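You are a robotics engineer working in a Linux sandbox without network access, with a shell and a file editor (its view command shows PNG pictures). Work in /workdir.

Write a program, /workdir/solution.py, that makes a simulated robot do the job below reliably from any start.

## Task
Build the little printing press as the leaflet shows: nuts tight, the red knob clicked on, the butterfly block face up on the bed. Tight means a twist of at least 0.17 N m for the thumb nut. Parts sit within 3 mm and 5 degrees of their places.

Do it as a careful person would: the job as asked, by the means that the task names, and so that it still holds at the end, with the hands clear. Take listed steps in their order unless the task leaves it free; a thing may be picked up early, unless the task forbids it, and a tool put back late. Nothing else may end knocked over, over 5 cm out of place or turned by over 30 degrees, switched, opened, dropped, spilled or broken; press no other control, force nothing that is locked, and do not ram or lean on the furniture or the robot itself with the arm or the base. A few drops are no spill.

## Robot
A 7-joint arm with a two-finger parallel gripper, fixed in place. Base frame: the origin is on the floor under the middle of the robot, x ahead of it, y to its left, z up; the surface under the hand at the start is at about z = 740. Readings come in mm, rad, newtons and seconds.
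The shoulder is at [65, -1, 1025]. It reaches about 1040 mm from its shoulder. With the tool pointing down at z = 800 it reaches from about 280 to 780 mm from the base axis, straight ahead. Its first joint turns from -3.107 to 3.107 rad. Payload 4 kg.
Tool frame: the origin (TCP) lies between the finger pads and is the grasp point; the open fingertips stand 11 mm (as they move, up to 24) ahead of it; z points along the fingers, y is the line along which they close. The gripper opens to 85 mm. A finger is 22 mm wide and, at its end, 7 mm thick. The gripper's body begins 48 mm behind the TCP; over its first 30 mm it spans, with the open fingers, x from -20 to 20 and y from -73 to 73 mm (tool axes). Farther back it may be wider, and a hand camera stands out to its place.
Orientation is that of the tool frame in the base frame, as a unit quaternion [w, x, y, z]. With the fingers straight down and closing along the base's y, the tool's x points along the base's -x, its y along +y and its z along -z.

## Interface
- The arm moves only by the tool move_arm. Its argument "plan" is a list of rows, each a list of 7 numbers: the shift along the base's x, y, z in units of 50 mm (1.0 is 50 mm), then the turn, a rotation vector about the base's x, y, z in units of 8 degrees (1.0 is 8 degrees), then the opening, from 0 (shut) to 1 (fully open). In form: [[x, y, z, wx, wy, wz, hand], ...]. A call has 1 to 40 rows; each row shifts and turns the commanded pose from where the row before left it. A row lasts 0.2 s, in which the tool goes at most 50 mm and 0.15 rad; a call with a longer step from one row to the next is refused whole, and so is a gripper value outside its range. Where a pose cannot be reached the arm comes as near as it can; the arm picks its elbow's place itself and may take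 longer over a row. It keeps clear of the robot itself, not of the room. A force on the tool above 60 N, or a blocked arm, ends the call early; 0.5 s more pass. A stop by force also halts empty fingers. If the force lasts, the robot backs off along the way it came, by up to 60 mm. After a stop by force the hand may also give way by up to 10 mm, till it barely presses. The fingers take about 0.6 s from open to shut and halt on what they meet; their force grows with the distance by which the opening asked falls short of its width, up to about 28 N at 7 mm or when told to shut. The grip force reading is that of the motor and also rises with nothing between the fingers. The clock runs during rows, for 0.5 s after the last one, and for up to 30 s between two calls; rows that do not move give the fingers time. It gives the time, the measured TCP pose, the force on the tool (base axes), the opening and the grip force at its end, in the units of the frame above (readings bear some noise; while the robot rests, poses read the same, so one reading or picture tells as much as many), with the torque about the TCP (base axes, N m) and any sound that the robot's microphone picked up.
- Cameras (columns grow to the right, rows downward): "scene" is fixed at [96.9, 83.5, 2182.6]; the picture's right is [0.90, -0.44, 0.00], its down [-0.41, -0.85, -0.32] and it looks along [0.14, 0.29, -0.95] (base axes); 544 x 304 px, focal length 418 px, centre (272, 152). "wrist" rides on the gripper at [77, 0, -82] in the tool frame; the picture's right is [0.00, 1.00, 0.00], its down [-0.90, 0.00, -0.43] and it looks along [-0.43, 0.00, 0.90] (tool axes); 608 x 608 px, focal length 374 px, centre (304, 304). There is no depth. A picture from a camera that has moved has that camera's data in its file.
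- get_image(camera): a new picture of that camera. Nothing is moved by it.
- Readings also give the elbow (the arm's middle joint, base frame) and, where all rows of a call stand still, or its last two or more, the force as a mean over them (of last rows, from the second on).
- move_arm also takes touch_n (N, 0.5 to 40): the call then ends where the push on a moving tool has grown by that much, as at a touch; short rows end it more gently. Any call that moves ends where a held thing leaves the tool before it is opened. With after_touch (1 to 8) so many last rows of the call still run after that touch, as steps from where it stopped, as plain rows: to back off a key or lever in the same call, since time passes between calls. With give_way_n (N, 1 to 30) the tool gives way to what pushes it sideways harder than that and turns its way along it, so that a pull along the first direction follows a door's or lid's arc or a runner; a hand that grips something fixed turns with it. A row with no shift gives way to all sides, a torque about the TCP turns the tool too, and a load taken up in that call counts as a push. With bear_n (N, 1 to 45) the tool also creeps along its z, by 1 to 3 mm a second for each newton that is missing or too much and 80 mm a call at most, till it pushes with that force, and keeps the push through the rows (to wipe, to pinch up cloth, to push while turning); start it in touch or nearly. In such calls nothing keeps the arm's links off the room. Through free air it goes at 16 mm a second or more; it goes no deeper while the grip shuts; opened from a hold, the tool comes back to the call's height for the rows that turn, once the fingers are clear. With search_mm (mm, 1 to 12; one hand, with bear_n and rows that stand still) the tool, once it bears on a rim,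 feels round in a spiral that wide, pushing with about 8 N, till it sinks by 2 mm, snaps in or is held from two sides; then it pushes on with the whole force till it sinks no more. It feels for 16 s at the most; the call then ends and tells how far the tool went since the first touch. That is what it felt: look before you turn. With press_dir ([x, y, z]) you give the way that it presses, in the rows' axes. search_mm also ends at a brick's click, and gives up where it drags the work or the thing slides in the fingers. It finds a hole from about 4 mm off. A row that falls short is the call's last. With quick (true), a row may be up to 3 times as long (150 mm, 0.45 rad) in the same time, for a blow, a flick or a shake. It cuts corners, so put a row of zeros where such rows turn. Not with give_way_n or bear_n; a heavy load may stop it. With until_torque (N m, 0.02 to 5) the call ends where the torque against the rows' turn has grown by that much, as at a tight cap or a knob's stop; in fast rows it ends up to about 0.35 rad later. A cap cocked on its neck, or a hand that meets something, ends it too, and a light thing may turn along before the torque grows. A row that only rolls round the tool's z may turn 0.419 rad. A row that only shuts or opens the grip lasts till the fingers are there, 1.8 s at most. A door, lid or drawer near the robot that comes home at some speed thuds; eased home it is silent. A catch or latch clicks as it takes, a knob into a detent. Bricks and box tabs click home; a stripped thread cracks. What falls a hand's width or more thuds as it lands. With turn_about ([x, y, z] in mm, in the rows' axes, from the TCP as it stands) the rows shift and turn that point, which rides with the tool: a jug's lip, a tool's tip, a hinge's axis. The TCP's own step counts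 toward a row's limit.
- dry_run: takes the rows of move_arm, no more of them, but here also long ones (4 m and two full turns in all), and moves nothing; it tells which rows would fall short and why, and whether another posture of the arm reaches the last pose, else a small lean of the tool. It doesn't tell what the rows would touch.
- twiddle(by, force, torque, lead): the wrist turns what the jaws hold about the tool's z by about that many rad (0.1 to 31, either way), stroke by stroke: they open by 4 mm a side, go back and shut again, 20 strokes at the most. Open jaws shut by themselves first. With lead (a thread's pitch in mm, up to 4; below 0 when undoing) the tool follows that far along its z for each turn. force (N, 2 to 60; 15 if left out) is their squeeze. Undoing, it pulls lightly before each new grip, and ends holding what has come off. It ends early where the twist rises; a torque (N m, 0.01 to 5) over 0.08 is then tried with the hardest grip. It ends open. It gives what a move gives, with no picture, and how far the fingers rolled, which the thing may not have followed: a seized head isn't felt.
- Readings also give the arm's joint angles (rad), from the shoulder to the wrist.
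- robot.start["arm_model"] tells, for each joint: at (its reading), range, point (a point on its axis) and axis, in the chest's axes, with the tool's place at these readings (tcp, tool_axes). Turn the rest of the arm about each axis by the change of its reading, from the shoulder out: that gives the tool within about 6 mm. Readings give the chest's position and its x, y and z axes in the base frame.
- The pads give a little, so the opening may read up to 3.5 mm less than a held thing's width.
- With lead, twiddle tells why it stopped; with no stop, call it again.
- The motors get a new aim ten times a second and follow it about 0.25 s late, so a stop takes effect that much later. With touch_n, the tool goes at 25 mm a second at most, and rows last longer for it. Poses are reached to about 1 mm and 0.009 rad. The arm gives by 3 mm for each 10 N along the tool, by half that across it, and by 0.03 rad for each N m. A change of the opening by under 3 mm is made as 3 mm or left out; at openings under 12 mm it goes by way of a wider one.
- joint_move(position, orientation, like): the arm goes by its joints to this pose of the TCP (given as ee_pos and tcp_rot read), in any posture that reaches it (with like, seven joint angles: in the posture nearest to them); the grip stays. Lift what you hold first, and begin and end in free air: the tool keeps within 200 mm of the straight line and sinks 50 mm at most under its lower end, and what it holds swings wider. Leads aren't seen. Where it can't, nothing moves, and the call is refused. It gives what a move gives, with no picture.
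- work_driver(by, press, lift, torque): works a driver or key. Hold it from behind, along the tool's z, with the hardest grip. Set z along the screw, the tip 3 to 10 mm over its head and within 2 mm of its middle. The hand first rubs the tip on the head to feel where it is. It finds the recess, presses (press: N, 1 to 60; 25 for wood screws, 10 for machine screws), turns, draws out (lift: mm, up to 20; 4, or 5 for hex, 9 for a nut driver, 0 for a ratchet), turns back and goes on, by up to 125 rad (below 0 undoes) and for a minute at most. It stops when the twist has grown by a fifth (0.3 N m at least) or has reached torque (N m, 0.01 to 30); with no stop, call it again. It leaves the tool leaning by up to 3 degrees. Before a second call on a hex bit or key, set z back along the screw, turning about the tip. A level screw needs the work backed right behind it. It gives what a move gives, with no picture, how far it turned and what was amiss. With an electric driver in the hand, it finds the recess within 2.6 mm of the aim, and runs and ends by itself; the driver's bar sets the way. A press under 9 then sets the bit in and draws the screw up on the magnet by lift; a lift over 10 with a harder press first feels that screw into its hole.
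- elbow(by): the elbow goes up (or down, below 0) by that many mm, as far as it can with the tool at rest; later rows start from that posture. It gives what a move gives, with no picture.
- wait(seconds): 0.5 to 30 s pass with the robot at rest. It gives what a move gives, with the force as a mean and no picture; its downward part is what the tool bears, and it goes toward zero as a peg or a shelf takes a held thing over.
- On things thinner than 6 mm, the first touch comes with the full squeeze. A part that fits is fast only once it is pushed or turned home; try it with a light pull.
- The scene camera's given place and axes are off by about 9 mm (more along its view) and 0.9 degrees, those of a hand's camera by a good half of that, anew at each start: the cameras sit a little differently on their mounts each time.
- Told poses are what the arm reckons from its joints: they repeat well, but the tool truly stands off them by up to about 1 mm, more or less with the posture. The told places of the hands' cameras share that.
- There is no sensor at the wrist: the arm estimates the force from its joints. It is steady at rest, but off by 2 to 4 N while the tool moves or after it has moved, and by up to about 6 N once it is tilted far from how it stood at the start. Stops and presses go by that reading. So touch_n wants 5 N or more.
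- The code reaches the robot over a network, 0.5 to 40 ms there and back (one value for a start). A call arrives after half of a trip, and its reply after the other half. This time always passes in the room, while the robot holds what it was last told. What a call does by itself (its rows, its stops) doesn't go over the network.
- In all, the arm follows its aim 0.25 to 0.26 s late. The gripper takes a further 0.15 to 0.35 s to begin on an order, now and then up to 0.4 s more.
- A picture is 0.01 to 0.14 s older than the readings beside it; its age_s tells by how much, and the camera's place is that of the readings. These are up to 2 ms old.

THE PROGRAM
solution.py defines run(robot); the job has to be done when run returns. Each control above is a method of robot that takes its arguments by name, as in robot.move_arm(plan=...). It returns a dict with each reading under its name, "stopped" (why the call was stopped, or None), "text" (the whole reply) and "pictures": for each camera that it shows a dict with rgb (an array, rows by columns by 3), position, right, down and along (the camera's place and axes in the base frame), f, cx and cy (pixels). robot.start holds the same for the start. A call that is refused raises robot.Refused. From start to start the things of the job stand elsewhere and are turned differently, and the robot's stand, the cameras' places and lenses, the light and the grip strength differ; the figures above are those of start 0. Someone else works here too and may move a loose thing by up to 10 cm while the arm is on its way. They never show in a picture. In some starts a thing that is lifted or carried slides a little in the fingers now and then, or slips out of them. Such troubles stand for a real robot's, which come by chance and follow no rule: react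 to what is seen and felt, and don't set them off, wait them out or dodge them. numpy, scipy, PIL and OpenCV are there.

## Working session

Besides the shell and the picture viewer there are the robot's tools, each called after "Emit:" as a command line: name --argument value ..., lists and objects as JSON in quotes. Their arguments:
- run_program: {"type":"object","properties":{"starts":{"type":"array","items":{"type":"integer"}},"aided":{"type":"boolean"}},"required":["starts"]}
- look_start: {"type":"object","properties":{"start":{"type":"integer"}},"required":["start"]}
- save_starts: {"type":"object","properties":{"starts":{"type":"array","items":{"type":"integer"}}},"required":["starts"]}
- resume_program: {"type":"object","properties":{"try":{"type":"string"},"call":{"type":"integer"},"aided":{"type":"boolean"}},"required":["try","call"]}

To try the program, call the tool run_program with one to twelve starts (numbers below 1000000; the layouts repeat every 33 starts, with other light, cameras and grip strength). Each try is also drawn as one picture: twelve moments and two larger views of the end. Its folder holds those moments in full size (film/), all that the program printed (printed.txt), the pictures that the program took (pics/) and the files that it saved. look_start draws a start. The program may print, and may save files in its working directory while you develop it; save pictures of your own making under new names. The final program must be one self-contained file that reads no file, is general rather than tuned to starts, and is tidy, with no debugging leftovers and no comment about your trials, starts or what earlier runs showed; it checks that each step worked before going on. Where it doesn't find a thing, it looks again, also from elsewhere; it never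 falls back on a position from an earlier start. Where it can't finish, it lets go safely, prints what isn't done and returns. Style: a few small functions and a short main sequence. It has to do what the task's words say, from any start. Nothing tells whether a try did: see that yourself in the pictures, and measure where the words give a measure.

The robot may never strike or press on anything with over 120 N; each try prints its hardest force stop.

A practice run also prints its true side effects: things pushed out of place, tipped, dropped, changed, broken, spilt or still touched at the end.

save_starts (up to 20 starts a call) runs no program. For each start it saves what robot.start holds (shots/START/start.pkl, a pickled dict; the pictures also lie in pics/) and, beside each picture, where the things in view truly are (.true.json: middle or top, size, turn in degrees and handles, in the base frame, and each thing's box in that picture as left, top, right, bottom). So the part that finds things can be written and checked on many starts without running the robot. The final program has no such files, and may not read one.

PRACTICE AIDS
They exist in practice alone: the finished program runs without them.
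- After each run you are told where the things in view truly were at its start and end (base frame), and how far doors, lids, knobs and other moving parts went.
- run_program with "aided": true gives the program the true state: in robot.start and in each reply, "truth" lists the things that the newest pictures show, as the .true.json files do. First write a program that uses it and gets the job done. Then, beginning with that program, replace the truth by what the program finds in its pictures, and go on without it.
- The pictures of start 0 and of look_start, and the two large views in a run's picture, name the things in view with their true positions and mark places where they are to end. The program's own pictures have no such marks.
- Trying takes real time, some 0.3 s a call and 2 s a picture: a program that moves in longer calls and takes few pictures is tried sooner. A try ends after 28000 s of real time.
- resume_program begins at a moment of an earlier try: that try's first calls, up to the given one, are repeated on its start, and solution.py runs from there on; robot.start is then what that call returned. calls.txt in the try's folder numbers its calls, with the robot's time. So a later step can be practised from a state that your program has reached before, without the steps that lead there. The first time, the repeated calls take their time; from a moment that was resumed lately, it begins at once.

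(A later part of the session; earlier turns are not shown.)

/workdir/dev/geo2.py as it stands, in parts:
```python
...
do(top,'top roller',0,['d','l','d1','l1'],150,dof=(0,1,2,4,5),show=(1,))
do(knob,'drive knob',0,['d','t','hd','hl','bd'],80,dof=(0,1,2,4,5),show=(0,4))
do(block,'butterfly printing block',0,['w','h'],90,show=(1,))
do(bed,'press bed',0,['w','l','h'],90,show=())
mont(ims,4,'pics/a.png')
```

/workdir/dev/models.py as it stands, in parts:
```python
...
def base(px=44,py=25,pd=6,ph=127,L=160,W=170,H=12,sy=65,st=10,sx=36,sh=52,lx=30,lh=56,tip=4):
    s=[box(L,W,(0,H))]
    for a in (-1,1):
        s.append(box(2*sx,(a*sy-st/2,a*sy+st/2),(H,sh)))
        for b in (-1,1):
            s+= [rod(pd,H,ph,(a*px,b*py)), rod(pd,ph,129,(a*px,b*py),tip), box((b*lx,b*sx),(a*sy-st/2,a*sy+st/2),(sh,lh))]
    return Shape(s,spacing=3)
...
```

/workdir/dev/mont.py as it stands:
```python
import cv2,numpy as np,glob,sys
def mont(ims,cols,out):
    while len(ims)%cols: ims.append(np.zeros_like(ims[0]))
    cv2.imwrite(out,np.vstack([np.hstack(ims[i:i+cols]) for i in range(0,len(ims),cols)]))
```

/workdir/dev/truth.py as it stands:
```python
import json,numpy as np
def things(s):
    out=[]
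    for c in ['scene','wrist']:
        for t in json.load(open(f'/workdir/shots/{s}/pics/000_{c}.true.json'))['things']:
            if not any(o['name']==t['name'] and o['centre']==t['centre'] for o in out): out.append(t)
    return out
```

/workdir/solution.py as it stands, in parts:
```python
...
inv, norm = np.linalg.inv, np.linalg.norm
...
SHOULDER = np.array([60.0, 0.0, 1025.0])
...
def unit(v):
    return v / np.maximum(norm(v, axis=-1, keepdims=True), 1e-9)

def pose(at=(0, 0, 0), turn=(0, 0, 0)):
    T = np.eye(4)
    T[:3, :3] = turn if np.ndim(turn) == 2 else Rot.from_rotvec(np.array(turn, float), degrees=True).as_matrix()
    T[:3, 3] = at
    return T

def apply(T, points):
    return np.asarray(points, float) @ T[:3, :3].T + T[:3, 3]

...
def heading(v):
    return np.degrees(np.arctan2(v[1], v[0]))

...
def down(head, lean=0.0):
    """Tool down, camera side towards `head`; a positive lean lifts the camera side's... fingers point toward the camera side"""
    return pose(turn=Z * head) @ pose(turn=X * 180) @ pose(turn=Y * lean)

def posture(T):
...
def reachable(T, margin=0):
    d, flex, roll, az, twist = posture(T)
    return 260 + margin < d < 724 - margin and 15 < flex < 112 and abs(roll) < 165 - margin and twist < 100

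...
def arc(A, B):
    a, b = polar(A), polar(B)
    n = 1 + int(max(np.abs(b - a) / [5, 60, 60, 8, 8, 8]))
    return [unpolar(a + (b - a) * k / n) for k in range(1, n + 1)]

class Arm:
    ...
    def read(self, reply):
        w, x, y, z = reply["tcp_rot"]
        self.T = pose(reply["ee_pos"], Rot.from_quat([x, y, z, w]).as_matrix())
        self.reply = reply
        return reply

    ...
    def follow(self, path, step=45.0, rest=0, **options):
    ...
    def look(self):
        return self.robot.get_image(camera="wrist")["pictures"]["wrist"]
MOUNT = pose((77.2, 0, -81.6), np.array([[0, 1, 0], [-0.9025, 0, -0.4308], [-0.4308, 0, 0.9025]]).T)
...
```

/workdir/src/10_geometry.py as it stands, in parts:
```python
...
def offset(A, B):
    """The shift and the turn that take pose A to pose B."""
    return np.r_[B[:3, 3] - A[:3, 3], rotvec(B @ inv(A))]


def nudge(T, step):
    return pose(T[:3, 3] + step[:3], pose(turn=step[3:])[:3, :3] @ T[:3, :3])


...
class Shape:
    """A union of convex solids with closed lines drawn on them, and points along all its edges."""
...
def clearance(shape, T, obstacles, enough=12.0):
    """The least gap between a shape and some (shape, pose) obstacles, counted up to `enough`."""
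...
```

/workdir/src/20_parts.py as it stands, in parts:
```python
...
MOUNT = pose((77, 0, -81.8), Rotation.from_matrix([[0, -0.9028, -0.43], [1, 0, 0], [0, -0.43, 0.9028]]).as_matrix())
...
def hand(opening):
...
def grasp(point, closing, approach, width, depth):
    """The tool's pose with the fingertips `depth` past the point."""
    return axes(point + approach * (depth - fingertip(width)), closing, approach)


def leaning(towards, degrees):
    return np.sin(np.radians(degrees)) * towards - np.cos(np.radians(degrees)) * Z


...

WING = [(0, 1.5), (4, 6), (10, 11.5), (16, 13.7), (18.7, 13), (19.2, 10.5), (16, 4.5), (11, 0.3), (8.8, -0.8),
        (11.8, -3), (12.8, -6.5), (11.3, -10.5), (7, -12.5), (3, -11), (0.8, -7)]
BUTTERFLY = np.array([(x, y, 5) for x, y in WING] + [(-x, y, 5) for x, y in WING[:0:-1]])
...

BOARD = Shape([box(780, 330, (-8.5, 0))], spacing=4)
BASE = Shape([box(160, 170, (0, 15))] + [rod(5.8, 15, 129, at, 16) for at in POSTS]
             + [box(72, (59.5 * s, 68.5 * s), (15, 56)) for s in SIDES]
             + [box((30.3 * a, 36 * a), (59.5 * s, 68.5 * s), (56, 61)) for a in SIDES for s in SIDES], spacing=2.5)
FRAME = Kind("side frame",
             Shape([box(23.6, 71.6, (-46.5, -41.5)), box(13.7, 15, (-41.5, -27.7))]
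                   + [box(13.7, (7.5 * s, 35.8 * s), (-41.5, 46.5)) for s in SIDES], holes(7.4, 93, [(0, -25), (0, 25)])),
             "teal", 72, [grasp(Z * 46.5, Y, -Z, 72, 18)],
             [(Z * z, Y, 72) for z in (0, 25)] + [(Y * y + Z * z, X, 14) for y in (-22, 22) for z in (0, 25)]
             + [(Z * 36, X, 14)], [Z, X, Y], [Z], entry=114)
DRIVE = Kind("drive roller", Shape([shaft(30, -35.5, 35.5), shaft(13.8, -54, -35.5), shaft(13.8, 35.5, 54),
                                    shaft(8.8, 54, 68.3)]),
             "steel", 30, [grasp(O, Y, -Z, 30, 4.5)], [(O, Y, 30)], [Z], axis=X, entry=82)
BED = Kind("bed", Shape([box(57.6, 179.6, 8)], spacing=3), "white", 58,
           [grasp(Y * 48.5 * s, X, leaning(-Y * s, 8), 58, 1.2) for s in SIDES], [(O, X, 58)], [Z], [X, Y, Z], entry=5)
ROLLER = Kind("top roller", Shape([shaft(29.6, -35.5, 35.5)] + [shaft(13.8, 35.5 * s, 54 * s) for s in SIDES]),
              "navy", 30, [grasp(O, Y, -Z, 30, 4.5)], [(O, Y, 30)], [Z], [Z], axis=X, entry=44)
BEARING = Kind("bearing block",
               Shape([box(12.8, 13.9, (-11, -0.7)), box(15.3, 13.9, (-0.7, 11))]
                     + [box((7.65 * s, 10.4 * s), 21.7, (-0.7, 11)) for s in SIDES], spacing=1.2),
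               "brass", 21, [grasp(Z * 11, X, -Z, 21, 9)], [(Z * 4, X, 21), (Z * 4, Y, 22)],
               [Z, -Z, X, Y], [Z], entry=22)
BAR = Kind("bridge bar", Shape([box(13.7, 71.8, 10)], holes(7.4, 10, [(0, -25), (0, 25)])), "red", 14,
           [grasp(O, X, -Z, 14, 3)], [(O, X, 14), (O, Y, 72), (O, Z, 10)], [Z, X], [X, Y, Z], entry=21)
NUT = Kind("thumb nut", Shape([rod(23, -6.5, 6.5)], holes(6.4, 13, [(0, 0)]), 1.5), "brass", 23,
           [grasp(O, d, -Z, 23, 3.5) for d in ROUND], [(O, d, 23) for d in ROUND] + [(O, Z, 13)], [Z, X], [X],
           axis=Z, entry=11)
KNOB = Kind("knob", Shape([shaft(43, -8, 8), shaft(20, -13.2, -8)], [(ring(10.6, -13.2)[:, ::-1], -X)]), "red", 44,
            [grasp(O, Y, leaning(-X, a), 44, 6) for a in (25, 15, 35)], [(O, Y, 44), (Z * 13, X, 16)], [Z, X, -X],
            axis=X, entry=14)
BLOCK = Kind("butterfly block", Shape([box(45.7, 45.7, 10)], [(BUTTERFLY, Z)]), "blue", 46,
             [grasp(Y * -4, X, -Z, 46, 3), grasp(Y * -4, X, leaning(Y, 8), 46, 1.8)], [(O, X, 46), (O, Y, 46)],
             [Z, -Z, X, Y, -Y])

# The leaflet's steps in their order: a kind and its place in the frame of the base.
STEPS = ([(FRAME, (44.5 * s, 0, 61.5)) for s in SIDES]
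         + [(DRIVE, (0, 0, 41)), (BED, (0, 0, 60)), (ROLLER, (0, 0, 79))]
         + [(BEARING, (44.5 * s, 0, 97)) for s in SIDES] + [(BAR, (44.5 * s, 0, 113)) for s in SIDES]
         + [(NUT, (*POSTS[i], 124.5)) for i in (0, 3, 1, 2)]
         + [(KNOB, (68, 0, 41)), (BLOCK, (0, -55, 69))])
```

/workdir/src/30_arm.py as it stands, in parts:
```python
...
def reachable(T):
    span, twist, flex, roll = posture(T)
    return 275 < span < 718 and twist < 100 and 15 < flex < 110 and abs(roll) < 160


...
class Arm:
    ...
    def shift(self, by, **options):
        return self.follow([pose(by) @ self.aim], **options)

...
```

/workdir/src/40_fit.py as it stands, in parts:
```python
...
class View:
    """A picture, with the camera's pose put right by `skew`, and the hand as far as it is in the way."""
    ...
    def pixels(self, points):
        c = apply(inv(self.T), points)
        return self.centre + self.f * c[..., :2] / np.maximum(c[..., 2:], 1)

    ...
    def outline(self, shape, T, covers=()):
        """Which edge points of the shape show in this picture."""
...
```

View /workdir/pics/a.png

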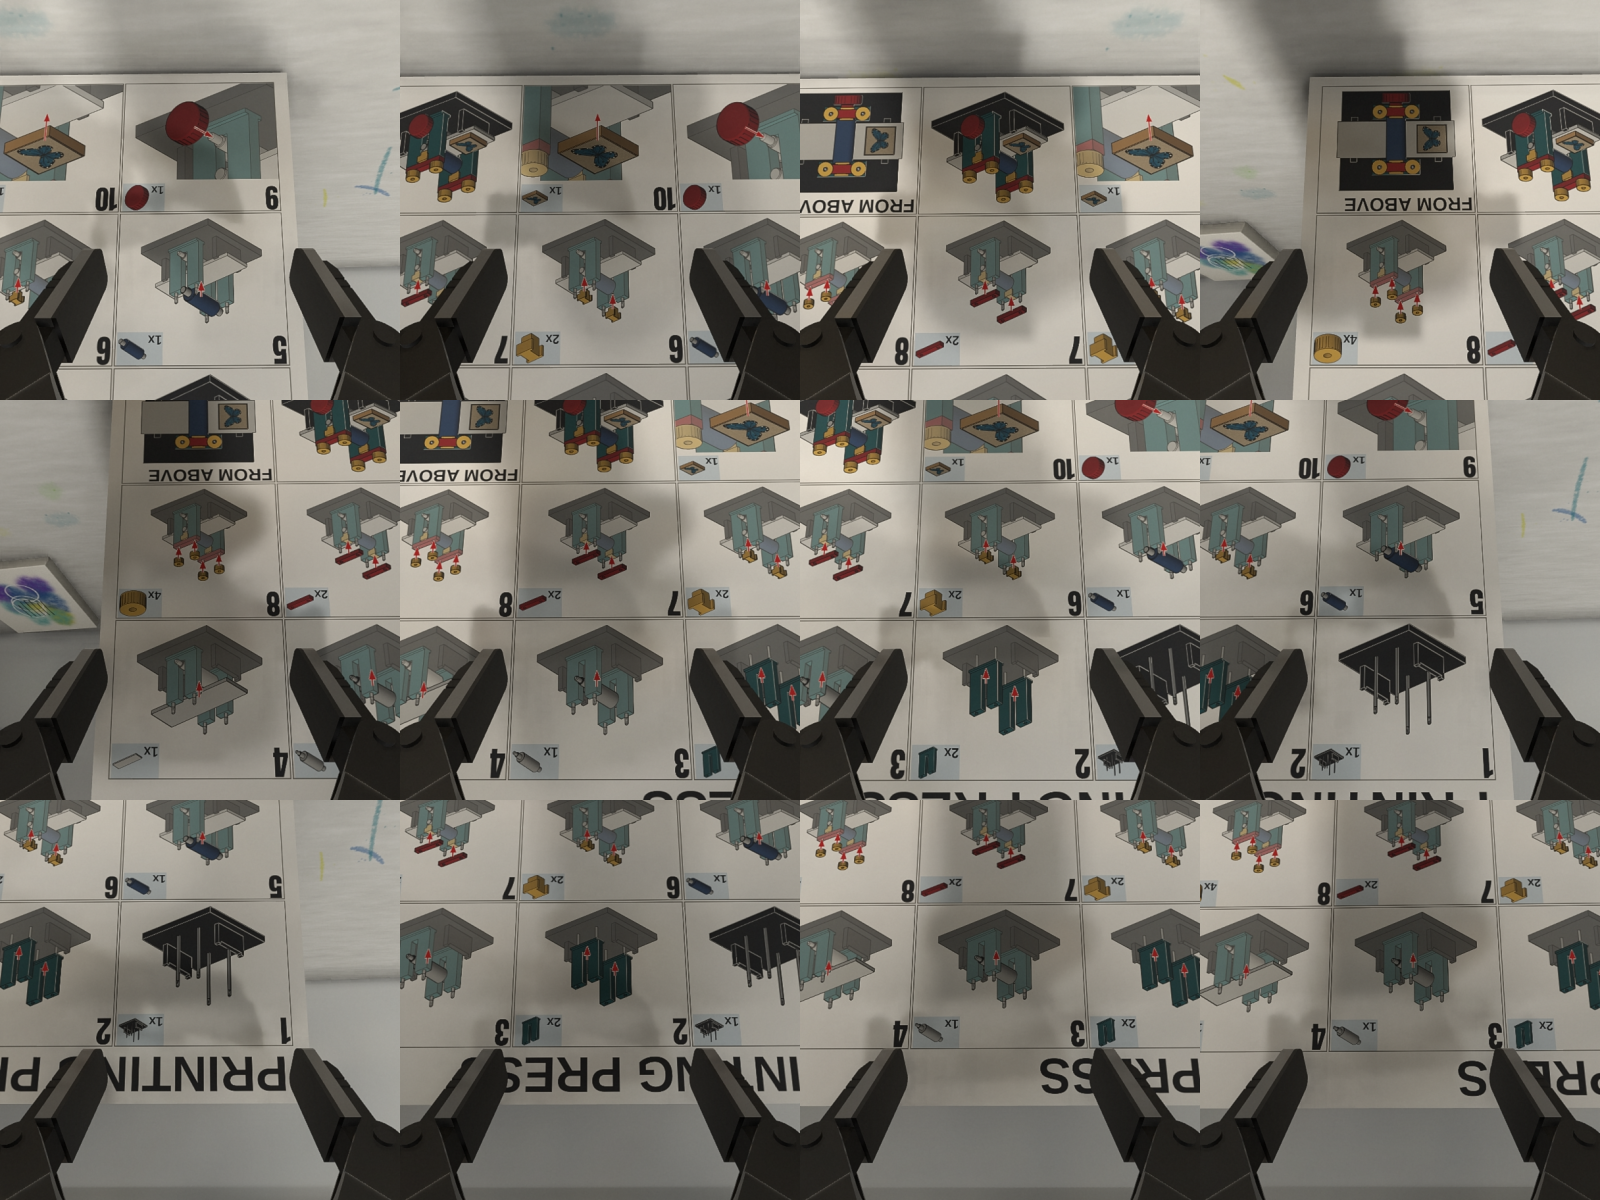

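```bash
cd /workdir && cat > src/50_cell.py <<'EOF'
# ---------------------------------------------------------------- the work place

TABLE_TOP, BOARD_TOP, CRUISE = 740.0, 748.5, 897.0
LEVEL = (4, 4, 0.2, 0.1, 0.1, 3)
CLOSE_IN = (14, 10, 8, 6, 4, 3, 2, 2, 1.5, 1, 1, 1)


class Trouble(Exception):
    pass


class Thing:
    def __init__(self, kind, T):
        self.kind, self.T, self.seated = kind, T, False


def viewpoint(target, distance, head, lean):
    """The tool's pose that shows the target in the part of the picture that the fingers leave free."""
    camera = down(head, lean) @ MOUNT
    return pose(target - apply(camera, distance * unit(np.array([0, -0.15, 1])))) @ down(head, lean)


def bearing(point):
    return heading(point - SHOULDER)


class Cell:
    """The arm, its camera, and what is known of the things on the table."""

    def __init__(self, robot):
        self.robot, self.arm, self.skew = robot, Arm(robot), np.eye(4)
        self.board, self.base, self.fixtures, self.things = None, None, [], []
        self.held, self.hold = None, None

    def bodies(self, but=None):
        """The shapes and poses of the base and of the parts."""
        return [(BASE, self.base)] + [(t.kind.shape, t.T) for t in self.things if t is not but]

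    def room(self, tool, opening, but=None, enough=12.0):
        return clearance(hand(round(opening)), tool, self.fixtures + self.bodies(but), enough)

    def raised(self, T):
        """The pose lifted till the hand and what it holds pass over everything, and drawn in to stay within reach."""
        points = hand(round(self.arm.opening)).corners if not self.held else np.r_[
            hand(self.held.kind.grip).corners, apply(self.hold, self.held.kind.shape.corners)]
        T = pose(Z * max(0, CRUISE - apply(T, points)[:, 2].min())) @ T
        while posture(T)[0] > 719:
            T = pose(-3 * unit((T[:3, 3] - SHOULDER) * (1, 1, 0))) @ T
        return T

    def travel(self, goal):
        """Up, over and slowly down."""
        arm, over = self.arm, self.raised(goal)
        up = self.raised(arm.aim)
        if not (arm.follow([up] + arc(up, over), step=40, rest=2 * np.allclose(over, goal))
                and (np.allclose(over, goal) or arm.follow([goal], step=13, rest=2))):
            raise Trouble("the arm was stopped on its way: " + str(arm.reply["stopped"]))

    def snap(self):
        picture = self.robot.get_image(camera="wrist")["pictures"]["wrist"]
        return View(picture, self.skew, self.arm.reply["opening"])

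    def look(self, target, distance, turn=0, lean=0):
        """A picture of the target, from as near the wished turn and lean as the arm gets."""
        for dt, dl in sorted(product(range(-90, 91, 15), range(-20, 51, 5)), key=lambda d: abs(d[0]) + 2 * abs(d[1])):
            T = viewpoint(target, distance, bearing(target) + turn + dt, lean + dl)
            if reachable(T) and self.room(T, self.arm.opening, enough=20) >= 20:
                self.travel(T)
                return self.snap()
        raise Trouble("a place can't be looked at")

    def calibrate(self):
        """Looks at the base from all round, which tells how the camera sits on its mount."""
        target = apply(self.base, Z * 60)
        views = [self.look(target, distance, turn, lean) for distance, turn, lean in
                 ((260, -140, 0), (230, -90, -15), (300, -45, 20), (230, 0, -15), (300, 45, 20), (230, 90, -15), (260, 140, 0))]
        self.base, quality = fit(BASE, self.base, views, (20, 20, 1, 0.3, 0.3, 10), CLOSE_IN, mount=True)
        self.skew = inv(views[0].told) @ views[0].T
        return quality
EOF
cat > src/70_skills.py <<'EOF'
# ---------------------------------------------------------------- taking and placing


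def upright(kind, T):
    """The same part, described so that its own z points as far up as its symmetry allows."""
    if kind.axis is X:
        return T @ pose(turn=X * heading(T[2, [2, 1]] * (1, -1)))
    return max((T @ turn for turn in kind.turns), key=lambda U: U[2, 2])


def ways_in(kind, goal):
    """The poses in which the part fills its place."""
    spins = [pose(turn=Z * a) for a in range(0, 360, 30)] if kind.axis is Z else kind.turns
    return [goal @ spin for spin in spins if spin[2, 2] > 0]


def back(tool, distance):
    return tool @ pose(-Z * distance)


def opening_for(width):
    return min(width + 14, 85)


def plan_build(cell, thing, goal):
    """The best grasp that takes the part from where it is into its place, with the pose that it gets there."""
    kind, options = thing.kind, []
    for n, (grip, target) in enumerate(product(kind.grasps, ways_in(kind, goal))):
        take, put = thing.T @ grip, target @ inv(inv(grip))
        if take[2, 2] < -0.5 and all(reachable(T) for T in (take, back(take, 45), put, pose(Z * (kind.entry + 30)) @ put)):
            options.append((abs(posture(take)[3]) / 100 + abs(posture(put)[3]) / 60, grip, target))
    scored = []
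    for cost, grip, target in sorted(options, key=lambda o: o[0])[:40]:
        others = cell.bodies(thing) + cell.fixtures[2:]
        gap = min(clearance(hand(opening_for(kind.grip)), back(thing.T @ grip, d), others, 6) for d in (0, 20))
        if gap > 1.5 and cell.room(thing.T @ grip, kind.grip, thing) > 0.8 and cell.room(target @ grip, kind.grip + 6, thing) > 0.3:
            scored.append((cost - gap, grip, target))
    return min(scored, key=lambda o: o[0])[1:] if scored else None


def take(cell, thing, grip, width):
    """Grasps the part, after a last look at it, and lifts it."""
    arm, shape = cell.arm, thing.kind.shape
    arm.opening = opening_for(width)
    cell.travel(back(thing.T @ grip, 45))
    T, quality = fit(shape, thing.T, [cell.snap()], (3, 3, 0.2, 0.2, 0.2, 3), covers=cell.bodies(thing))
    if quality < 0.4:
        raise Trouble(f"the {thing.kind.name} is no longer where it was")
    thing.T = T
    tool = T @ grip
    arm.follow([back(tool, 40), back(tool, 25)], step=13)
    if not arm.follow([tool], touch_n=8):
        raise Trouble(f"the fingers met something at the {thing.kind.name}")
    if not -4.5 < arm.grip(0) - width < 2.5:
        arm.grip(opening_for(width))
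        raise Trouble(f"the fingers missed the {thing.kind.name}")
    cell.held, cell.hold = thing, inv(arm.T) @ T
    cell.hold[1, 3] = inv(grip)[1, 3]
    arm.shift(Z * 25, step=10)


def see_held(cell, view):
    """Finds how the part sits in the fingers."""
    T, quality = fit(cell.held.kind.shape, view.tool @ cell.hold, [view], (3, 1, 3, 1, 4, 1), (8, 6, 4, 3, 2, 1.5, 1, 1), frame=view.tool)
    cell.held.T, cell.hold = T, inv(view.tool) @ T
    return quality


def see_base(cell, view):
    T, quality = fit(BASE, cell.base, [view], LEVEL, covers=cell.bodies()[1:])
    for thing in cell.things:
        if thing.seated:
            thing.T = T @ inv(cell.base) @ thing.T
    cell.base = T
    return quality


def line_up(cell, place, way, gaps):
    """Brings the held part before its place, guided by the camera; gives the tool's pose with the part in place."""
    arm, kind = cell.arm, cell.held.kind
    cell.travel(cell.base @ pose(way * gaps[0]) @ place @ inv(cell.hold))
    for gap in gaps[1:]:
        view = cell.snap()
        see_held(cell, view)
        see_base(cell, view)
        tool = cell.base @ place @ inv(cell.hold)
        arm.follow([nudge(arm.aim, offset(view.tool, pose(cell.base[:3, :3] @ way * gap) @ tool))], step=13, rest=2)
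    return tool


def release(cell, width):
    arm = cell.arm
    cell.held.T = arm.T @ cell.hold
    arm.grip(width + 6)
    cell.held = None
    arm.follow([back(arm.aim, 45)], step=13)


def insert(cell, place):
    arm, thing = cell.arm, cell.held
    kind = thing.kind
    tool = line_up(cell, place, Z, (kind.entry + 30, kind.entry + 6, kind.entry + 2))
    arm.shift(Z * (tool[2, 3] - 1 - arm.T[2, 3]), touch_n=8)
    print(kind.name, "left", np.round(offset(tool, arm.T), 1), arm.reply["stopped"], arm.reply["contact_force"])
    if arm.T[2, 3] - tool[2, 3] > 2.5:
        arm.follow([], rest=3, bear_n=10, search_mm=3)
        print(arm.reply["text"][:400])
        arm.shift(Z * (tool[2, 3] - 1 - arm.T[2, 3]), touch_n=8)
        print(kind.name, "left", np.round(offset(tool, arm.T), 1), arm.reply["stopped"], arm.reply["contact_force"])
        if arm.T[2, 3] - tool[2, 3] > 2.5:
            raise Trouble("stuck")
    release(cell, kind.grip)
    thing.seated = True
    view = cell.snap()
    see_base(cell, view)
    thing.T, quality = fit(kind.shape, cell.base @ place, [view], (2, 2, 1, 1, 1, 2), covers=cell.bodies(thing))
    print("  seen", np.round(offset(place, inv(cell.base) @ thing.T), 1), round(quality, 2))


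def build(cell, kind, at):
    thing = min((t for t in cell.things if t.kind is kind and not t.seated), key=lambda t: norm(t.T[:3, 3] - cell.base @ np.r_[at, 1] @ np.eye(4)[:, :3]))
    cell.arm.opening = 85
    views = [cell.look(thing.T[:3, 3], 200, turn) for turn in (-40, 40)]
    T, quality = fit(kind.shape, thing.T, views, (5, 5, 1, 1, 1, 5), covers=cell.bodies(thing))
    print(kind.name, "fit", np.round(offset(thing.T, T), 1), round(quality, 2))
    thing.T = upright(kind, T)
    grip, target = plan_build(cell, thing, cell.base @ pose(at))
    place = inv(cell.base) @ target
    take(cell, thing, grip, kind.grip)
    insert(cell, place)
EOF
cat > dev/hook.py <<'EOF'


# ================================================================ development only
import pickle as _pickle, base64 as _b64, time as _time, traceback as _tb
KINDS_BY_NAME = {"side frame": FRAME, "drive roller": DRIVE, "press bed": BED, "top roller": ROLLER, "bearing block": BEARING,
                 "bridge bar": BAR, "thumb nut": NUT, "drive knob": KNOB, "butterfly printing block": BLOCK}
_ALL = {k.name: k for k in KINDS_BY_NAME.values()}
LOG = dict(calls=[], fits=[], states=[], truth=[])


class Recorder:
    def __init__(self, robot):
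        self._r, self.start, self.Refused, self.n = robot, robot.start, robot.Refused, 0
        LOG["truth"].append((0, robot.start.get("truth")))

    def __getattr__(self, name):
        f = getattr(self._r, name)

        def call(**k):
            r = f(**k)
            self.n += 1
            for p in (r.get("pictures") or {}).values():
                p["n"] = self.n
            if r.get("truth"):
                LOG["truth"].append((self.n, r["truth"]))
            LOG["calls"].append((self.n, name, {a: (b if a != "plan" else np.float32(b)) for a, b in k.items()},
                                 {a: b for a, b in r.items() if a not in ("pictures", "truth")}))
            return r
        return call


_View_init = View.__init__


def _init(self, picture, *a, **k):
    _View_init(self, picture, *a, **k)
    self.n = picture.get("n", 0)


View.__init__ = _init
_fit = fit


def _shape_name(shape):
    return next((n for n, k in _ALL.items() if k.shape is shape), "base" if shape is BASE else "other")


def fit(shape, T, views, *a, **k):
    U, q = _fit(shape, T, views, *a, **k)
    import sys
    LOG["fits"].append((sys._getframe(1).f_code.co_name, _shape_name(shape), T, U, q, [(v.n, v.T.copy()) for v in views]))
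    return U, q


def save_state(cell, step):
    s = dict(step=step, n=cell.robot.n, skew=cell.skew, board=cell.board, base=cell.base, aim=cell.arm.aim, opening=cell.arm.opening,
             things=[(t.kind.name, {a: b for a, b in vars(t).items() if a != "kind"}) for t in cell.things], hold=cell.hold,
             held=cell.things.index(cell.held) if cell.held else None)
    LOG["states"].append(_pickle.loads(_pickle.dumps(s)))


def load_state(cell, s):
    cell.skew, cell.board, cell.base, cell.arm.aim, cell.arm.opening, cell.hold = s["skew"], s["board"], s["base"], s["aim"], s["opening"], s["hold"]
    cell.things = []
    for name, d in s["things"]:
        t = Thing(_ALL[name], d["T"]); vars(t).update(d); cell.things.append(t)
    cell.held = None if s["held"] is None else cell.things[s["held"]]
    cell.fixtures = fixtures(cell.board)


def dump():
    _pickle.dump(LOG, open("log.pkl", "wb"))
EOF
cat >> src/20_parts.py <<'EOF'
EOF
python - <<'EOF'
import re
p='/workdir/src/20_parts.py'; s=open(p).read()
s=s.replace('''BOARD = Shape([box(780, 330, (-8.5, 0))], spacing=4)
''','''BOARD = Shape([box(780, 330, (-8.5, 0))], spacing=4)
TABLE = Shape([box(3000, 3000, (-100, -8.5))], spacing=500)
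LEAFLET = Shape([np.r_[box(900, (228, 430), (-9, -8)), box(900, (410, 430), (255, 256))]], spacing=50)
CRADLES = Shape([box((x - w, x + w), (-84 - 22, -84 + 22), (0, 19)) for x, w in ((206, 30), (-260, 30), (343, 10))], spacing=4)
''')
s=s.replace('''WING = [(0, 1.5), (4, 6), (10, 11.5), (16, 13.7), (18.7, 13), (19.2, 10.5), (16, 4.5), (11, 0.3), (8.8, -0.8),
        (11.8, -3), (12.8, -6.5), (11.3, -10.5), (7, -12.5), (3, -11), (0.8, -7)]''','''WING = [(0, 3), (4, 6.6), (10, 12), (16, 14.2), (19.2, 13.5), (19.9, 10.5), (16.6, 4.2), (11.6, 0), (10, -1.2),
        (12.4, -3), (13.2, -6.5), (11.7, -10.8), (7, -12.8), (3, -11.3), (0.8, -7)]''')
s=s.replace('''# The leaflet's steps''','''

def fixtures(board):
    return [(shape, board) for shape in (TABLE, BOARD, LEAFLET, CRADLES)]


# The leaflet's steps''')
open(p,'w').write(s)
EOF
cat > dev/main_aided.py <<'EOF'


def from_truth(cell, things):
    pos = {t["name"]: t for t in things}
    for t in things:
        c = np.array(t["centre"], float)
        if t["name"] == "press base":
            cell.base = pose((c[0], c[1], BOARD_TOP), Z * t["yaw"])
        elif t["name"] in KINDS_BY_NAME:
            k = KINDS_BY_NAME[t["name"]]
            T = pose(c, Z * (t["yaw"] + (90 if k.axis is X else 0)))
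            cell.things.append(Thing(k, T @ pose(X * {"drive roller": -7, "knob": 3}.get(k.name, 0))))
    a, b = (next(t.T for t in cell.things if t.kind is k) for k in (DRIVE, ROLLER))
    cell.board = pose((*((a + b)[:2, 3] / 2), BOARD_TOP), Z * heading(a[:3, 3] - b[:3, 3])) @ pose((27, 84, 0))
    cell.fixtures = fixtures(cell.board)


def run(robot):
    cell = Cell(Recorder(robot))
    try:
        if STATE:
            s = _pickle.loads(_b64.b64decode(STATE)); load_state(cell, s); first = s["step"]
        else:
            seen = []
            for t in robot.start["truth"]:
                if not any(o["name"] == t["name"] and o["centre"] == t["centre"] for o in seen):
                    seen.append(t)
            from_truth(cell, seen); first = 0
            print("calib", cell.calibrate(), np.round(offset(np.eye(4), cell.skew), 2), np.round(offset(np.eye(4), cell.base), 2))
        for i, (kind, at) in list(enumerate(STEPS))[first:LAST]:
            save_state(cell, i)
            build(cell, kind, at)
        save_state(cell, LAST)
    except Exception:
        print(_tb.format_exc()[-900:])
    dump()
EOF
cat > build.sh <<'EOF'
#!/bin/bash
# build.sh [dev main file] [python assignments]  -> solution.py
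cd /workdir
python - "$@" <<'PY'
import sys,glob
s="\n\n".join(open(f).read().strip("\n")+"\n" for f in sorted(glob.glob("src/*.py")))
if len(sys.argv)>1:
    s+=open("dev/hook.py").read()+"\nSTATE=None\nLAST=15\n"
    for a in sys.argv[2:]:
        if a.startswith("resume="):
            import pickle,base64
            folder,step=a[7:].split(":")
            st=[x for x in pickle.load(open(glob.glob(f"runs/{folder}*/log.pkl")[0],"rb"))["states"] if x["step"]==eval(step)][-1]
            print("resume at call",st["n"]); s+=f"STATE={base64.b64encode(pickle.dumps(st))!r}\n"
        else: s+=a+"\n"
    s+=open(sys.argv[1]).read()
open("solution.py","w").write(s)
PY
EOF
chmod +x build.sh && ./build.sh dev/main_aided.py LAST=9 && cat > dev/t_plan.py <<'EOF'
import sys,pickle,time;sys.path.insert(0,'/workdir/dev')
exec(open('/workdir/solution.py').read())
from truth import things
class R: 
    Refused=Exception
for s in (4,16,19,26,2):
    r=R(); r.start=pickle.load(open(f'shots/{s}/start.pkl','rb'))
    cell=Cell(r); from_truth(cell,things(s))
    out=[]
    for kind,at in STEPS:
        c=[t for t in cell.things if t.kind is kind and not t.seated]
        if not c: out.append(kind.name+' unseen'); continue
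        th=c[0]; t=time.time()
        p=plan_build(cell,th,cell.base@pose(at))
        out.append(f"{kind.name}:{'ok' if p else 'NO'} {time.time()-t:.1f}")
        th.T=cell.base@pose(at); th.seated=True
    print(s,out)
print(len(hand(30).probes))
EOF
OMP_NUM_THREADS=1 python dev/t_plan.py
```

```text
4 ['side frame:ok 0.2', 'side frame:ok 0.0', 'drive roller:ok 0.2', 'bed:NO 0.1', 'top roller:ok 0.0', 'bearing block:ok 0.2', 'bearing block:ok 0.0', 'bridge bar:NO 0.0', 'bridge bar:ok 0.2', 'thumb nut:ok 0.7', 'thumb nut:ok 0.5', 'thumb nut:ok 0.6', 'thumb nut:ok 0.6', 'knob:ok 0.1', 'butterfly block:ok 0.2']
16 ['side frame:ok 0.0', 'side frame:ok 0.0', 'drive roller:ok 0.0', 'bed:NO 0.0', 'top roller:ok 0.0', 'bearing block:ok 0.0', 'bearing block:ok 0.0', 'bridge bar:ok 0.0', 'bridge bar:ok 0.0', 'thumb nut:ok 0.6', 'thumb nut:ok 0.6', 'thumb nut:ok 0.6', 'thumb nut:ok 0.6', 'knob:ok 0.1', 'butterfly block:ok 0.0']
19 ['side frame:NO 0.0', 'side frame:NO 0.0', 'drive roller:ok 0.0', 'bed:NO 0.0', 'top roller:ok 0.0', 'bearing block:NO 0.0', 'bearing block:ok 0.0', 'bridge bar:ok 0.0', 'bridge bar:NO 0.0', 'thumb nut:ok 0.6', 'thumb nut:ok 0.6', 'thumb nut:ok 0.7', 'thumb nut:ok 0.5', 'knob:ok 0.1', 'butterfly block:ok 0.0']
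26 ['side frame:ok 0.0', 'side frame:ok 0.0', 'drive roller:ok 0.0', 'bed:NO 0.0', 'top roller:ok 0.0', 'bearing block:ok 0.0', 'bearing block:ok 0.0', 'bridge bar:ok 0.0', 'bridge bar:ok 0.0', 'thumb nut:ok 0.6', 'thumb nut:NO 0.1', 'thumb nut:ok 0.6', 'thumb nut:ok 0.6', 'knob:ok 0.1', 'butterfly block:ok 0.0']
2 ['side frame:NO 0.0', 'side frame:ok 0.0', 'drive roller:ok 0.0', 'bed:NO 0.0', 'top roller:ok 0.0', 'bearing block:ok 0.0', 'bearing block:ok 0.0', 'bridge bar:NO 0.0', 'bridge bar:NO 0.0', 'thumb nut:ok 0.6', 'thumb nut:ok 0.6', 'thumb nut:ok 0.6', 'thumb nut:ok 0.6', 'knob:ok 0.1', 'butterfly block:ok 0.0']
2592
```

```bash
cd /workdir && cat > dev/t2.py <<'EOF'
import sys,pickle,time;sys.path.insert(0,'/workdir/dev')
exec(open('/workdir/solution.py').read())
from truth import things
class R: 
    Refused=Exception
np.set_printoptions(suppress=True,precision=1)
for s,kinds in ((4,(BED,BAR)),(19,(FRAME,)),(2,(FRAME,BAR))):
    r=R(); r.start=pickle.load(open(f'shots/{s}/start.pkl','rb'))
    cell=Cell(r); from_truth(cell,things(s))
    for kind,at in STEPS:
        th=[t for t in cell.things if t.kind is kind and not t.seated]
        if not th: continue
        th=th[0]
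        if kind in kinds:
            print(s,kind.name,th.T[:3,3], norm((th.T[:3,3]-SHOULDER)[:2]))
            for g in kind.grasps:
                take=th.T@g; put=cell.base@pose(at)@g
                print('  ',np.array(posture(take)),np.array(posture(back(take,45))),np.array(posture(put)),[round(clearance(hand(kind.grip),take,[o]),1) for o in cell.fixtures],round(cell.room(take,opening_for(kind.grip),th),1),round(cell.room(put,kind.grip+6,th),1))
        th.T=cell.base@pose(at); th.seated=True
EOF
OMP_NUM_THREADS=1 python dev/t2.py
```

```text
4 bed [231. 407. 753.] 441.4634752728701
   [358.5  13.8  14.5 -38.6] [362.3   9.3  22.1 -34.3] [419.8   1.3  28.8  -5.6] [np.float64(10.3), np.float64(1.8), 12.0, 12.0] 5.6 -0.2
   [358.5  13.8  14.5 141.4] [362.3   9.3  22.1 145.7] [419.8   1.3  28.8 174.4] [np.float64(10.3), np.float64(1.8), 12.0, 12.0] 5.6 -0.2
   [533.5   2.9  51.4 -14.7] [545.6   2.7  57.8 -14.9] [603.4   0.5  67.2  -2.9] [np.float64(10.3), np.float64(1.8), 12.0, 12.0] 5.6 -0.2
   [533.5   2.9  51.4 165.3] [545.6   2.7  57.8 165.1] [603.4   0.5  67.2 177.1] [np.float64(10.3), np.float64(1.8), 12.0, 12.0] 5.6 -0.2
4 bridge bar [234. 694. 754.] 715.4802582880956
   [718.    0.   80.5  -0.9] [723.2   0.   86.5  -0.9] [531.6   0.   56.1  -8.7] [np.float64(11.0), np.float64(2.5), 12.0, 12.0] 3.2 2.2
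   [718.    0.   80.5 179.1] [723.2   0.   86.5 179.1] [531.6   0.   56.1 171.3] [np.float64(11.0), np.float64(2.5), 12.0, 12.0] 3.2 2.2
4 bridge bar [507. 179. 754.] 481.5080477001397
   [485.3   0.   38.2 -59.8] [493.    0.   44.5 -59.8] [526.2   0.   55.5   1.5] [np.float64(11.0), np.float64(2.5), 12.0, 12.0] 3.2 2.2
   [485.3   0.   38.2 120.2] [493.    0.   44.5 120.2] [ 526.2    0.    55.5 -178.5] [np.float64(11.0), np.float64(2.5), 12.0, 12.0] 3.2 2.2
19 side frame [477. 560. 795.] 698.2041248803963
   [709.1   0.   82.3  98.7] [718.4   0.   89.4  98.7] [615.4   0.   64.   87.4] [12.0, 12.0, 12.0, 12.0] 12.0 11.1
   [709.1   0.   82.3 -81.3] [718.4   0.   89.4 -81.3] [615.4   0.   64.  -92.6] [12.0, 12.0, 12.0, 12.0] 12.0 11.1
19 side frame [655. 383. 795.] 707.611475316787
   [718.4   0.   85.7  77.2] [727.5   0.   93.9  77.2] [618.    0.   64.4  95.9] [12.0, 12.0, 12.0, 12.0] 12.0 11.1
   [ 718.4    0.    85.7 -102.8] [ 727.5    0.    93.9 -102.8] [618.    0.   64.4 -84.1] [12.0, 12.0, 12.0, 12.0] 12.0 11.1
2 side frame [553. 531. 795.] 724.5757379322054
   [735.1   0.   99.7 175.9] [744.    0.  103.1 175.9] [624.7   0.   65.4 -84. ] [12.0, 12.0, 12.0, 12.0] 12.0 11.1
   [735.1   0.   99.7  -4.1] [744.    0.  103.1  -4.1] [624.7   0.   65.4  96. ] [12.0, 12.0, 12.0, 12.0] 12.0 11.1
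2 side frame [576. 289. 795.] 591.4194788811069
   [ 604.3    0.    60.9 -169.3] [ 615.1    0.    66.8 -169.3] [622.    0.   65.  -92.4] [12.0, 12.0, 12.0, 12.0] 12.0 11.1
   [604.3   0.   60.9  10.7] [615.1   0.   66.8  10.7] [622.    0.   65.   87.6] [12.0, 12.0, 12.0, 12.0] 12.0 11.1
2 bridge bar [256. 728. 754.] 753.9230729988305
   [756.4   0.   94.6 148.1] [761.3   0.   98.  148.1] [ 631.8    0.    69.3 -174. ] [np.float64(11.0), np.float64(2.5), 12.0, 12.0] 3.2 2.2
   [756.4   0.   94.6 -31.9] [761.3   0.   98.  -31.9] [631.8   0.   69.3   6. ] [np.float64(11.0), np.float64(2.5), 12.0, 12.0] 3.2 2.2
2 bridge bar [712. 351. 754.] 740.4761981319858
   [743.    0.   94.7 -67.3] [748.    0.   98.1 -67.3] [629.1   0.   68.9 177.6] [np.float64(11.0), np.float64(2.5), 12.0, 12.0] 3.2 2.2
   [743.    0.   94.7 112.7] [748.    0.   98.1 112.7] [629.1   0.   68.9  -2.4] [np.float64(11.0), np.float64(2.5), 12.0, 12.0] 3.2 2.2
```

```bash
cd /workdir && python - <<'EOF'
p='/workdir/src/20_parts.py'; s=open(p).read()
s=s.replace("grasp(Y * 48.5 * s, X, leaning(-Y * s, 8), 58, 1.2)","grasp(Y * 47.2 * s, X, leaning(-Y * s, 8), 58, 0.8)")
open(p,'w').write(s)
p='/workdir/src/30_arm.py'; s=open(p).read()
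s=s.replace("275 < span < 718","275 < span < 723.5")
open(p,'w').write(s)
p='/workdir/src/50_cell.py'; s=open(p).read()
s=s.replace("posture(T)[0] > 719","posture(T)[0] > 723.5")
open(p,'w').write(s)
p='/workdir/src/70_skills.py'; s=open(p).read()
s=s.replace(" and cell.room(target @ grip, kind.grip + 6, thing) > 0.3:",":")
s=s.replace("target @ inv(inv(grip))","target @ grip")
s=s.replace("key=lambda t: norm(t.T[:3, 3] - cell.base @ np.r_[at, 1] @ np.eye(4)[:, :3]))","key=lambda t: norm(t.T[:3, 3] - apply(cell.base, at)))")
open(p,'w').write(s)
EOF
./build.sh dev/main_aided.py LAST=9 && OMP_NUM_THREADS=1 python dev/t_plan.py | head -2
```

```text
4 ['side frame:ok 0.1', 'side frame:ok 0.0', 'drive roller:ok 0.1', 'bed:ok 0.1', 'top roller:ok 0.0', 'bearing block:ok 0.1', 'bearing block:ok 0.0', 'bridge bar:ok 0.1', 'bridge bar:ok 0.0', 'thumb nut:ok 0.5', 'thumb nut:ok 0.4', 'thumb nut:ok 0.5', 'thumb nut:ok 0.5', 'knob:ok 0.0', 'butterfly block:ok 0.1']
16 ['side frame:ok 0.0', 'side frame:ok 0.0', 'drive roller:ok 0.0', 'bed:ok 0.0', 'top roller:ok 0.0', 'bearing block:ok 0.0', 'bearing block:ok 0.0', 'bridge bar:ok 0.0', 'bridge bar:ok 0.0', 'thumb nut:ok 0.4', 'thumb nut:ok 0.4', 'thumb nut:ok 0.5', 'thumb nut:ok 0.5', 'knob:ok 0.0', 'butterfly block:ok 0.0']
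```

Emit:
run_program --starts '[4]' --aided true

```text
start 4: the program ran to its end; ended at 274 s after 175 calls; force stops 0; side effects: press bearing1 is still touched; picture: runs/013_start4/film.png
truly, at the start (base frame, mm): press base middle [390.0, 375.0, 813.0], turned -45.0 degrees; side frame middle [248.0, 569.0, 795.0], turned -129.0 degrees; bearing block middle [267.0, 630.0, 760.0], turned -150.0 degrees; bridge bar middle [234.0, 694.0, 754.0], turned -15.0 degrees; side frame middle [580.0, 247.0, 795.0], turned 77.0 degrees; bearing block middle [485.0, 57.0, 760.0], turned 51.0 degrees; bridge bar middle [507.0, 179.0, 754.0], turned -128.0 degrees; drive roller middle [454.0, 149.0, 774.0], turned -135.0 degrees; top roller middle [125.0, 478.0, 774.0], turned -135.0 degrees; press bed middle [231.0, 407.0, 753.0], turned -43.0 degrees; butterfly printing block middle [443.0, 247.0, 754.0], turned -51.0 degrees; thumb nut middle [29.0, 617.0, 746.0], turned -3.0 degrees; thumb nut middle [361.0, 614.0, 746.0], turned -128.0 degrees; thumb nut middle [621.0, 88.0, 755.0], turned 105.0 degrees; thumb nut middle [401.0, 117.0, 755.0], turned -175.0 degrees; drive knob middle [552.0, 53.0, 781.0], turned -135.0 degrees
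truly, at the end (base frame, mm): press base middle [390.0, 376.0, 813.0], turned -45.0 degrees; side frame middle [359.0, 407.0, 811.0], turned -45.0 degrees; bearing block middle [359.0, 407.0, 846.0], turned 135.0 degrees; bridge bar middle [234.0, 694.0, 754.0], turned -15.0 degrees; side frame middle [421.0, 344.0, 811.0], turned -45.0 degrees; bearing block middle [422.0, 343.0, 859.0], turned 135.0 degrees; bridge bar middle [507.0, 179.0, 754.0], turned -128.0 degrees; drive roller middle [394.0, 371.0, 790.0], turned -136.0 degrees; top roller middle [391.0, 375.0, 828.0], turned -136.0 degrees; press bed middle [390.0, 375.0, 809.0], turned -45.0 degrees; butterfly printing block middle [443.0, 248.0, 754.0], turned -51.0 degrees; thumb nut middle [29.0, 617.0, 746.0], turned -3.0 degrees; thumb nut middle [361.0, 614.0, 746.0], turned -128.0 degrees; thumb nut middle [401.0, 117.0, 755.0], turned -175.0 degrees; drive knob middle [552.0, 53.0, 781.0], turned -135.0 degrees; press board middle [368.0, 354.0, 753.0], turned -45.0 degrees
3 1.  0.  0.1 0.3] 0.74
drive roller fit [ 0.6 -0.4  0.2 -0.2 -0.1 -0.3] 0.78
drive roller left [-0.3  0.4  0.8  0.2 -0.  -0.1] None [0.5, -0.1, -0.1]
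  seen [-0.2  0.2  0.2 -0.2  1.1 -0.1] 0.68
bed fit [-0.6 -0.4  0.3  0.4  0.2 -0.3] 0.79
bed left [ 0.   0.4  1.  -0.  -0.3  0.2] None [-0.3, -0.8, 1.1]
  seen [0.4 1.8 0.8 0.  0.2 0.1] 0.88
top roller fit [-0.  -0.1  0.4  0.1  0.4 -0.3] 0.74
top roller left [ 0.1  0.9  1.9  0.3  0.3 -0.1] None [0.2, -1.8, 1.1]
  seen [ 0.1  0.2  1.7  0.2  0.7 -0.1] 0.76
bearing block fit [-0.6 -0.4  0.6 -0.3 -0.  -0.6] 0.72
bearing block left [-0.   1.  20.8 -0.3 -0.  -0.2] stopped in row 1: the force on the tool changed by as much as was asked; the commanded pose now lies on the row's line, as far along as the tool got [-1.0, -1.7, 0.8]
time_s: 234.8
ee_pos: [357.6, 406.5, 873.8]
tcp_rot: [-0.003, 0.923, 0.383, 0.015]
contact_force: [0.0, -0.5, 0.6]
mean force: [-1.39, -1.5, 5.06]
moment: [0.0, 0.05, 0.01]
opening: 21.2
grasp_force: 39.5
joint angles: [0.686, 0.656, -0.412, 1.581, 0.323, 0.942, -0.421]
elbow: [261.1, 157.1, 1360.1]
joints allow a turn about the tool's z of: [3.84, -4.014]
the tool went since the first touch: [-0.
bearing block left [-0.9 -0.9 -1.8 -0.1 -0.4 -0.2] None [0.0, 0.0, -0.3]
  seen [ 0.6  0.1  0.1  0.8 -0.5  0.4] 0.86
bearing block fit [ 0.2 -0.4  0.5  0.9  0.6 -0.6] 0.75
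bearing block left [-0.2  1.  20.7  0.3 -0.   0.3] stopped in row 1: the force on the tool changed by as much as was asked; the commanded pose now lies on the row's line, as far along as the tool got [0.4, -0.4, 0.3]
time_s: 273.0
ee_pos: [422.5, 343.1, 886.4]
tcp_rot: [-0.005, 0.923, 0.384, -0.009]
contact_force: [0.8, -0.6, 0.4]
mean force: [-0.15, -0.86, 6.04]
moment: [-0.02, 0.21, 0.13]
opening: 20.9
grasp_force: 39.7
joint angles: [0.487, 0.656, -0.426, 1.534, 0.279, 1.026, -0.195]
elbow: [288.0, 114.0, 1360.0]
joints allow a turn about the tool's z of: [4.014, -3.84]
the tool went since the first touch: 
bearing block left [-1.  -2.5 10.7  0.2  0.6  0.3] stopped in row 1: the force on the tool changed by as much as was asked; the commanded pose now lies on the row's line, as far along as the tool got [0.4, -0.6, 0.6]
Traceback (most recent call last):
  File "solution.py", line 740, in run
    build(cell, kind, at)
    ~~~~~^^^^^^^^^^^^^^^^
  File "solution.py", line 632, in build
    insert(cell, place)
    ~~~~~~^^^^^^^^^^^^^
  File "solution.py", line 613, in insert
    raise Trouble("stuck")
<run_path>.Trouble: stuck
```

```bash
cd /workdir && cat runs/013_start4/printed.txt | cut -c1-220 | grep -v "^joint\|^elbow\|^tcp_rot\|^opening\|^grasp_f" | head -50; cat > dev/rev.py <<'EOF'
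"""review of a run: overlays of the logged fits"""
import sys,pickle,glob,json;sys.path.insert(0,'/workdir/dev')
from mont import *
for f in sorted(glob.glob('/workdir/src/*.py')): exec(open(f).read())
exec(open('/workdir/dev/hook.py').read().split('class Recorder')[0])
np.set_printoptions(suppress=True,precision=2,linewidth=200)
SH={n:k.shape for n,k in _ALL.items()}; SH['base']=BASE
class Run:
    def __init__(s,name):
        s.dir=glob.glob(f'/workdir/runs/{name}*')[0]; s.log=pickle.load(open(s.dir+'/log.pkl','rb'))
        s.calls={c[0]:c for c in s.log['calls']}; s.fits=s.log['fits']
        s.pics=sorted(glob.glob(s.dir+'/pics/*_wrist.png'))
    def picture(s,n):
        f=f'{s.dir}/pics/{n:03d}_wrist'
        j=json.load(open(f+'.json')); 
        p=dict(rgb=cv2.imread(f+'.png')[:,:,::-1].copy())
        p.update(j); return p
    def view(s,n,T=None,skew=np.eye(4)):
        op=[c[3]['opening'] for c in s.log['calls'] if c[0]<=n and 'opening' in c[3]]
        v=View(s.picture(n),skew,op[-1] if op else 85); v.n=n
        if T is not None: v.T=T
        return v
def draw(v,items,centre=None,half=150,size=500):
    c=np.array([304,304]) if centre is None else v.pixels(centre)
    k=size/(2*half); M=np.array([[k,0,size/2-k*c[0]],[0,k,size/2-k*c[1]]])
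    im=cv2.warpAffine(v.rgb[:,:,::-1],M,(size,size),flags=cv2.INTER_CUBIC)
    for i,(shape,T) in enumerate(items):
        idx=v.outline(shape,T,[o for j,o in enumerate(items) if j!=i])
        for p in v.pixels(apply(T,shape.points[idx])):
            q=M@np.r_[p,1]; cv2.circle(im,(int(q[0]*8),int(q[1]*8)),8,[(0,255,0),(255,0,255),(0,255,255),(255,255,0)][i%4],-1,cv2.LINE_AA,3)
    cv2.putText(im,str(getattr(v,'n','')),(4,16),0,.5,(255,255,255),2);cv2.putText(im,str(getattr(v,'n','')),(4,16),0,.5,(0,0,0),1)
    return im
def show(run,ns,half=150,size=500,cols=3,out='/workdir/pics/a.png',centre=True):
    ims=[]
    for n in ns:
        fs=[f for f in run.fits if any(m==n for m,_ in f[5])]
        if not fs: ims.append(draw(run.view(n),[],None,304,size)); continue
        v=run.view(n,[T for m,T in fs[-1][5] if m==n][0])
        items=[(SH[f[1]],f[3]) for f in fs if f[1] in SH]
        c=[f[3][:3,3] for f in fs if f[1]!='base']
        ims.append(draw(v,items,c[0] if c and centre else None,half,size))
    mont(ims,cols,out)
EOF
cat runs/013_start4/pics/003_wrist.json 2>/dev/null | head -c 600; ls runs/013_start4/pics | head -20; head -12 runs/013_start4/calls.txt
```

```text
calib 0.7965135229821428 [ 1.26  1.1   4.13  0.11 -0.07  0.38] [ 3.8945e+02  3.7530e+02  7.4887e+02 -5.0000e-02  1.0000e-02 -4.5380e+01]
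side frame fit [ 0.2 -0.2  0.7  0.1  0.1 -0.4] 0.82
side frame left [-0.   1.   1.2 -0.  -0.   0. ] None [-0.1, -1.5, 3.4]
  seen [ 0.  -0.1  1.6  0.1  0.1 -0.3] 0.77
side frame fit [-0.1  0.3  0.8 -0.1  0.1 -0.2] 0.83
side frame left [-0.5  0.5  0.9 -0.2 -0.1  0.3] None [-1.3, -0.5, 4.3]
  seen [0.6 0.3 1.  0.  0.1 0.3] 0.74
drive roller fit [ 0.6 -0.4  0.2 -0.2 -0.1 -0.3] 0.78
drive roller left [-0.3  0.4  0.8  0.2 -0.  -0.1] None [0.5, -0.1, -0.1]
  seen [-0.2  0.2  0.2 -0.2  1.1 -0.1] 0.68
bed fit [-0.6 -0.4  0.3  0.4  0.2 -0.3] 0.79
bed left [ 0.   0.4  1.  -0.  -0.3  0.2] None [-0.3, -0.8, 1.1]
  seen [0.4 1.8 0.8 0.  0.2 0.1] 0.88
top roller fit [-0.  -0.1  0.4  0.1  0.4 -0.3] 0.74
top roller left [ 0.1  0.9  1.9  0.3  0.3 -0.1] None [0.2, -1.8, 1.1]
  seen [ 0.1  0.2  1.7  0.2  0.7 -0.1] 0.76
bearing block fit [-0.6 -0.4  0.6 -0.3 -0.  -0.6] 0.72
bearing block left [-0.   1.  20.8 -0.3 -0.  -0.2] stopped in row 1: the force on the tool changed by as much as was asked; the commanded pose now lies on the row's line, as far along as the tool got [-1.0, -1.7, 0.8]
time_s: 234.8
ee_pos: [357.6, 406.5, 873.8]
contact_force: [0.0, -0.5, 0.6]
mean force: [-1.39, -1.5, 5.06]
moment: [0.0, 0.05, 0.01]
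the tool went since the first touch: [-0.
bearing block left [-0.9 -0.9 -1.8 -0.1 -0.4 -0.2] None [0.0, 0.0, -0.3]
  seen [ 0.6  0.1  0.1  0.8 -0.5  0.4] 0.86
bearing block fit [ 0.2 -0.4  0.5  0.9  0.6 -0.6] 0.75
bearing block left [-0.2  1.  20.7  0.3 -0.   0.3] stopped in row 1: the force on the tool changed by as much as was asked; the commanded pose now lies on the row's line, as far along as the tool got [0.4, -0.4, 0.3]
time_s: 273.0
ee_pos: [422.5, 343.1, 886.4]
contact_force: [0.8, -0.6, 0.4]
mean force: [-0.15, -0.86, 6.04]
moment: [-0.02, 0.21, 0.13]
the tool went since the first touch: 
bearing block left [-1.  -2.5 10.7  0.2  0.6  0.3] stopped in row 1: the force on the tool changed by as much as was asked; the commanded pose now lies on the row's line, as far along as the tool got [0.4, -0.6, 0.6]
Traceback (most recent call last):
  File "solution.py", line 740, in run
    build(cell, kind, at)
    ~~~~~^^^^^^^^^^^^^^^^
  File "solution.py", line 632, in build
    insert(cell, place)
    ~~~~~~^^^^^^^^^^^^^
  File "solution.py", line 613, in insert
    raise Trouble("stuck")
<run_path>.Trouble: stuck

000_scene.json
000_scene.png
000_wrist.json
000_wrist.png
004_wrist.json
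004_wrist.png
006_wrist.json
006_wrist.png
009_wrist.json
009_wrist.png
011_wrist.json
011_wrist.png
014_wrist.json
014_wrist.png
016_wrist.json
016_wrist.png
019_wrist.json
019_wrist.png
023_wrist.json
023_wrist.png
1 8.6 s move_arm
2 10.3 s move_arm
3 10.4 s get_image
4 13.2 s move_arm
5 13.2 s get_image
6 16.8 s move_arm
7 16.8 s get_image
8 19.6 s move_arm
9 19.6 s get_image
10 22.4 s move_arm
11 22.4 s get_image
12 26.0 s move_arm
```

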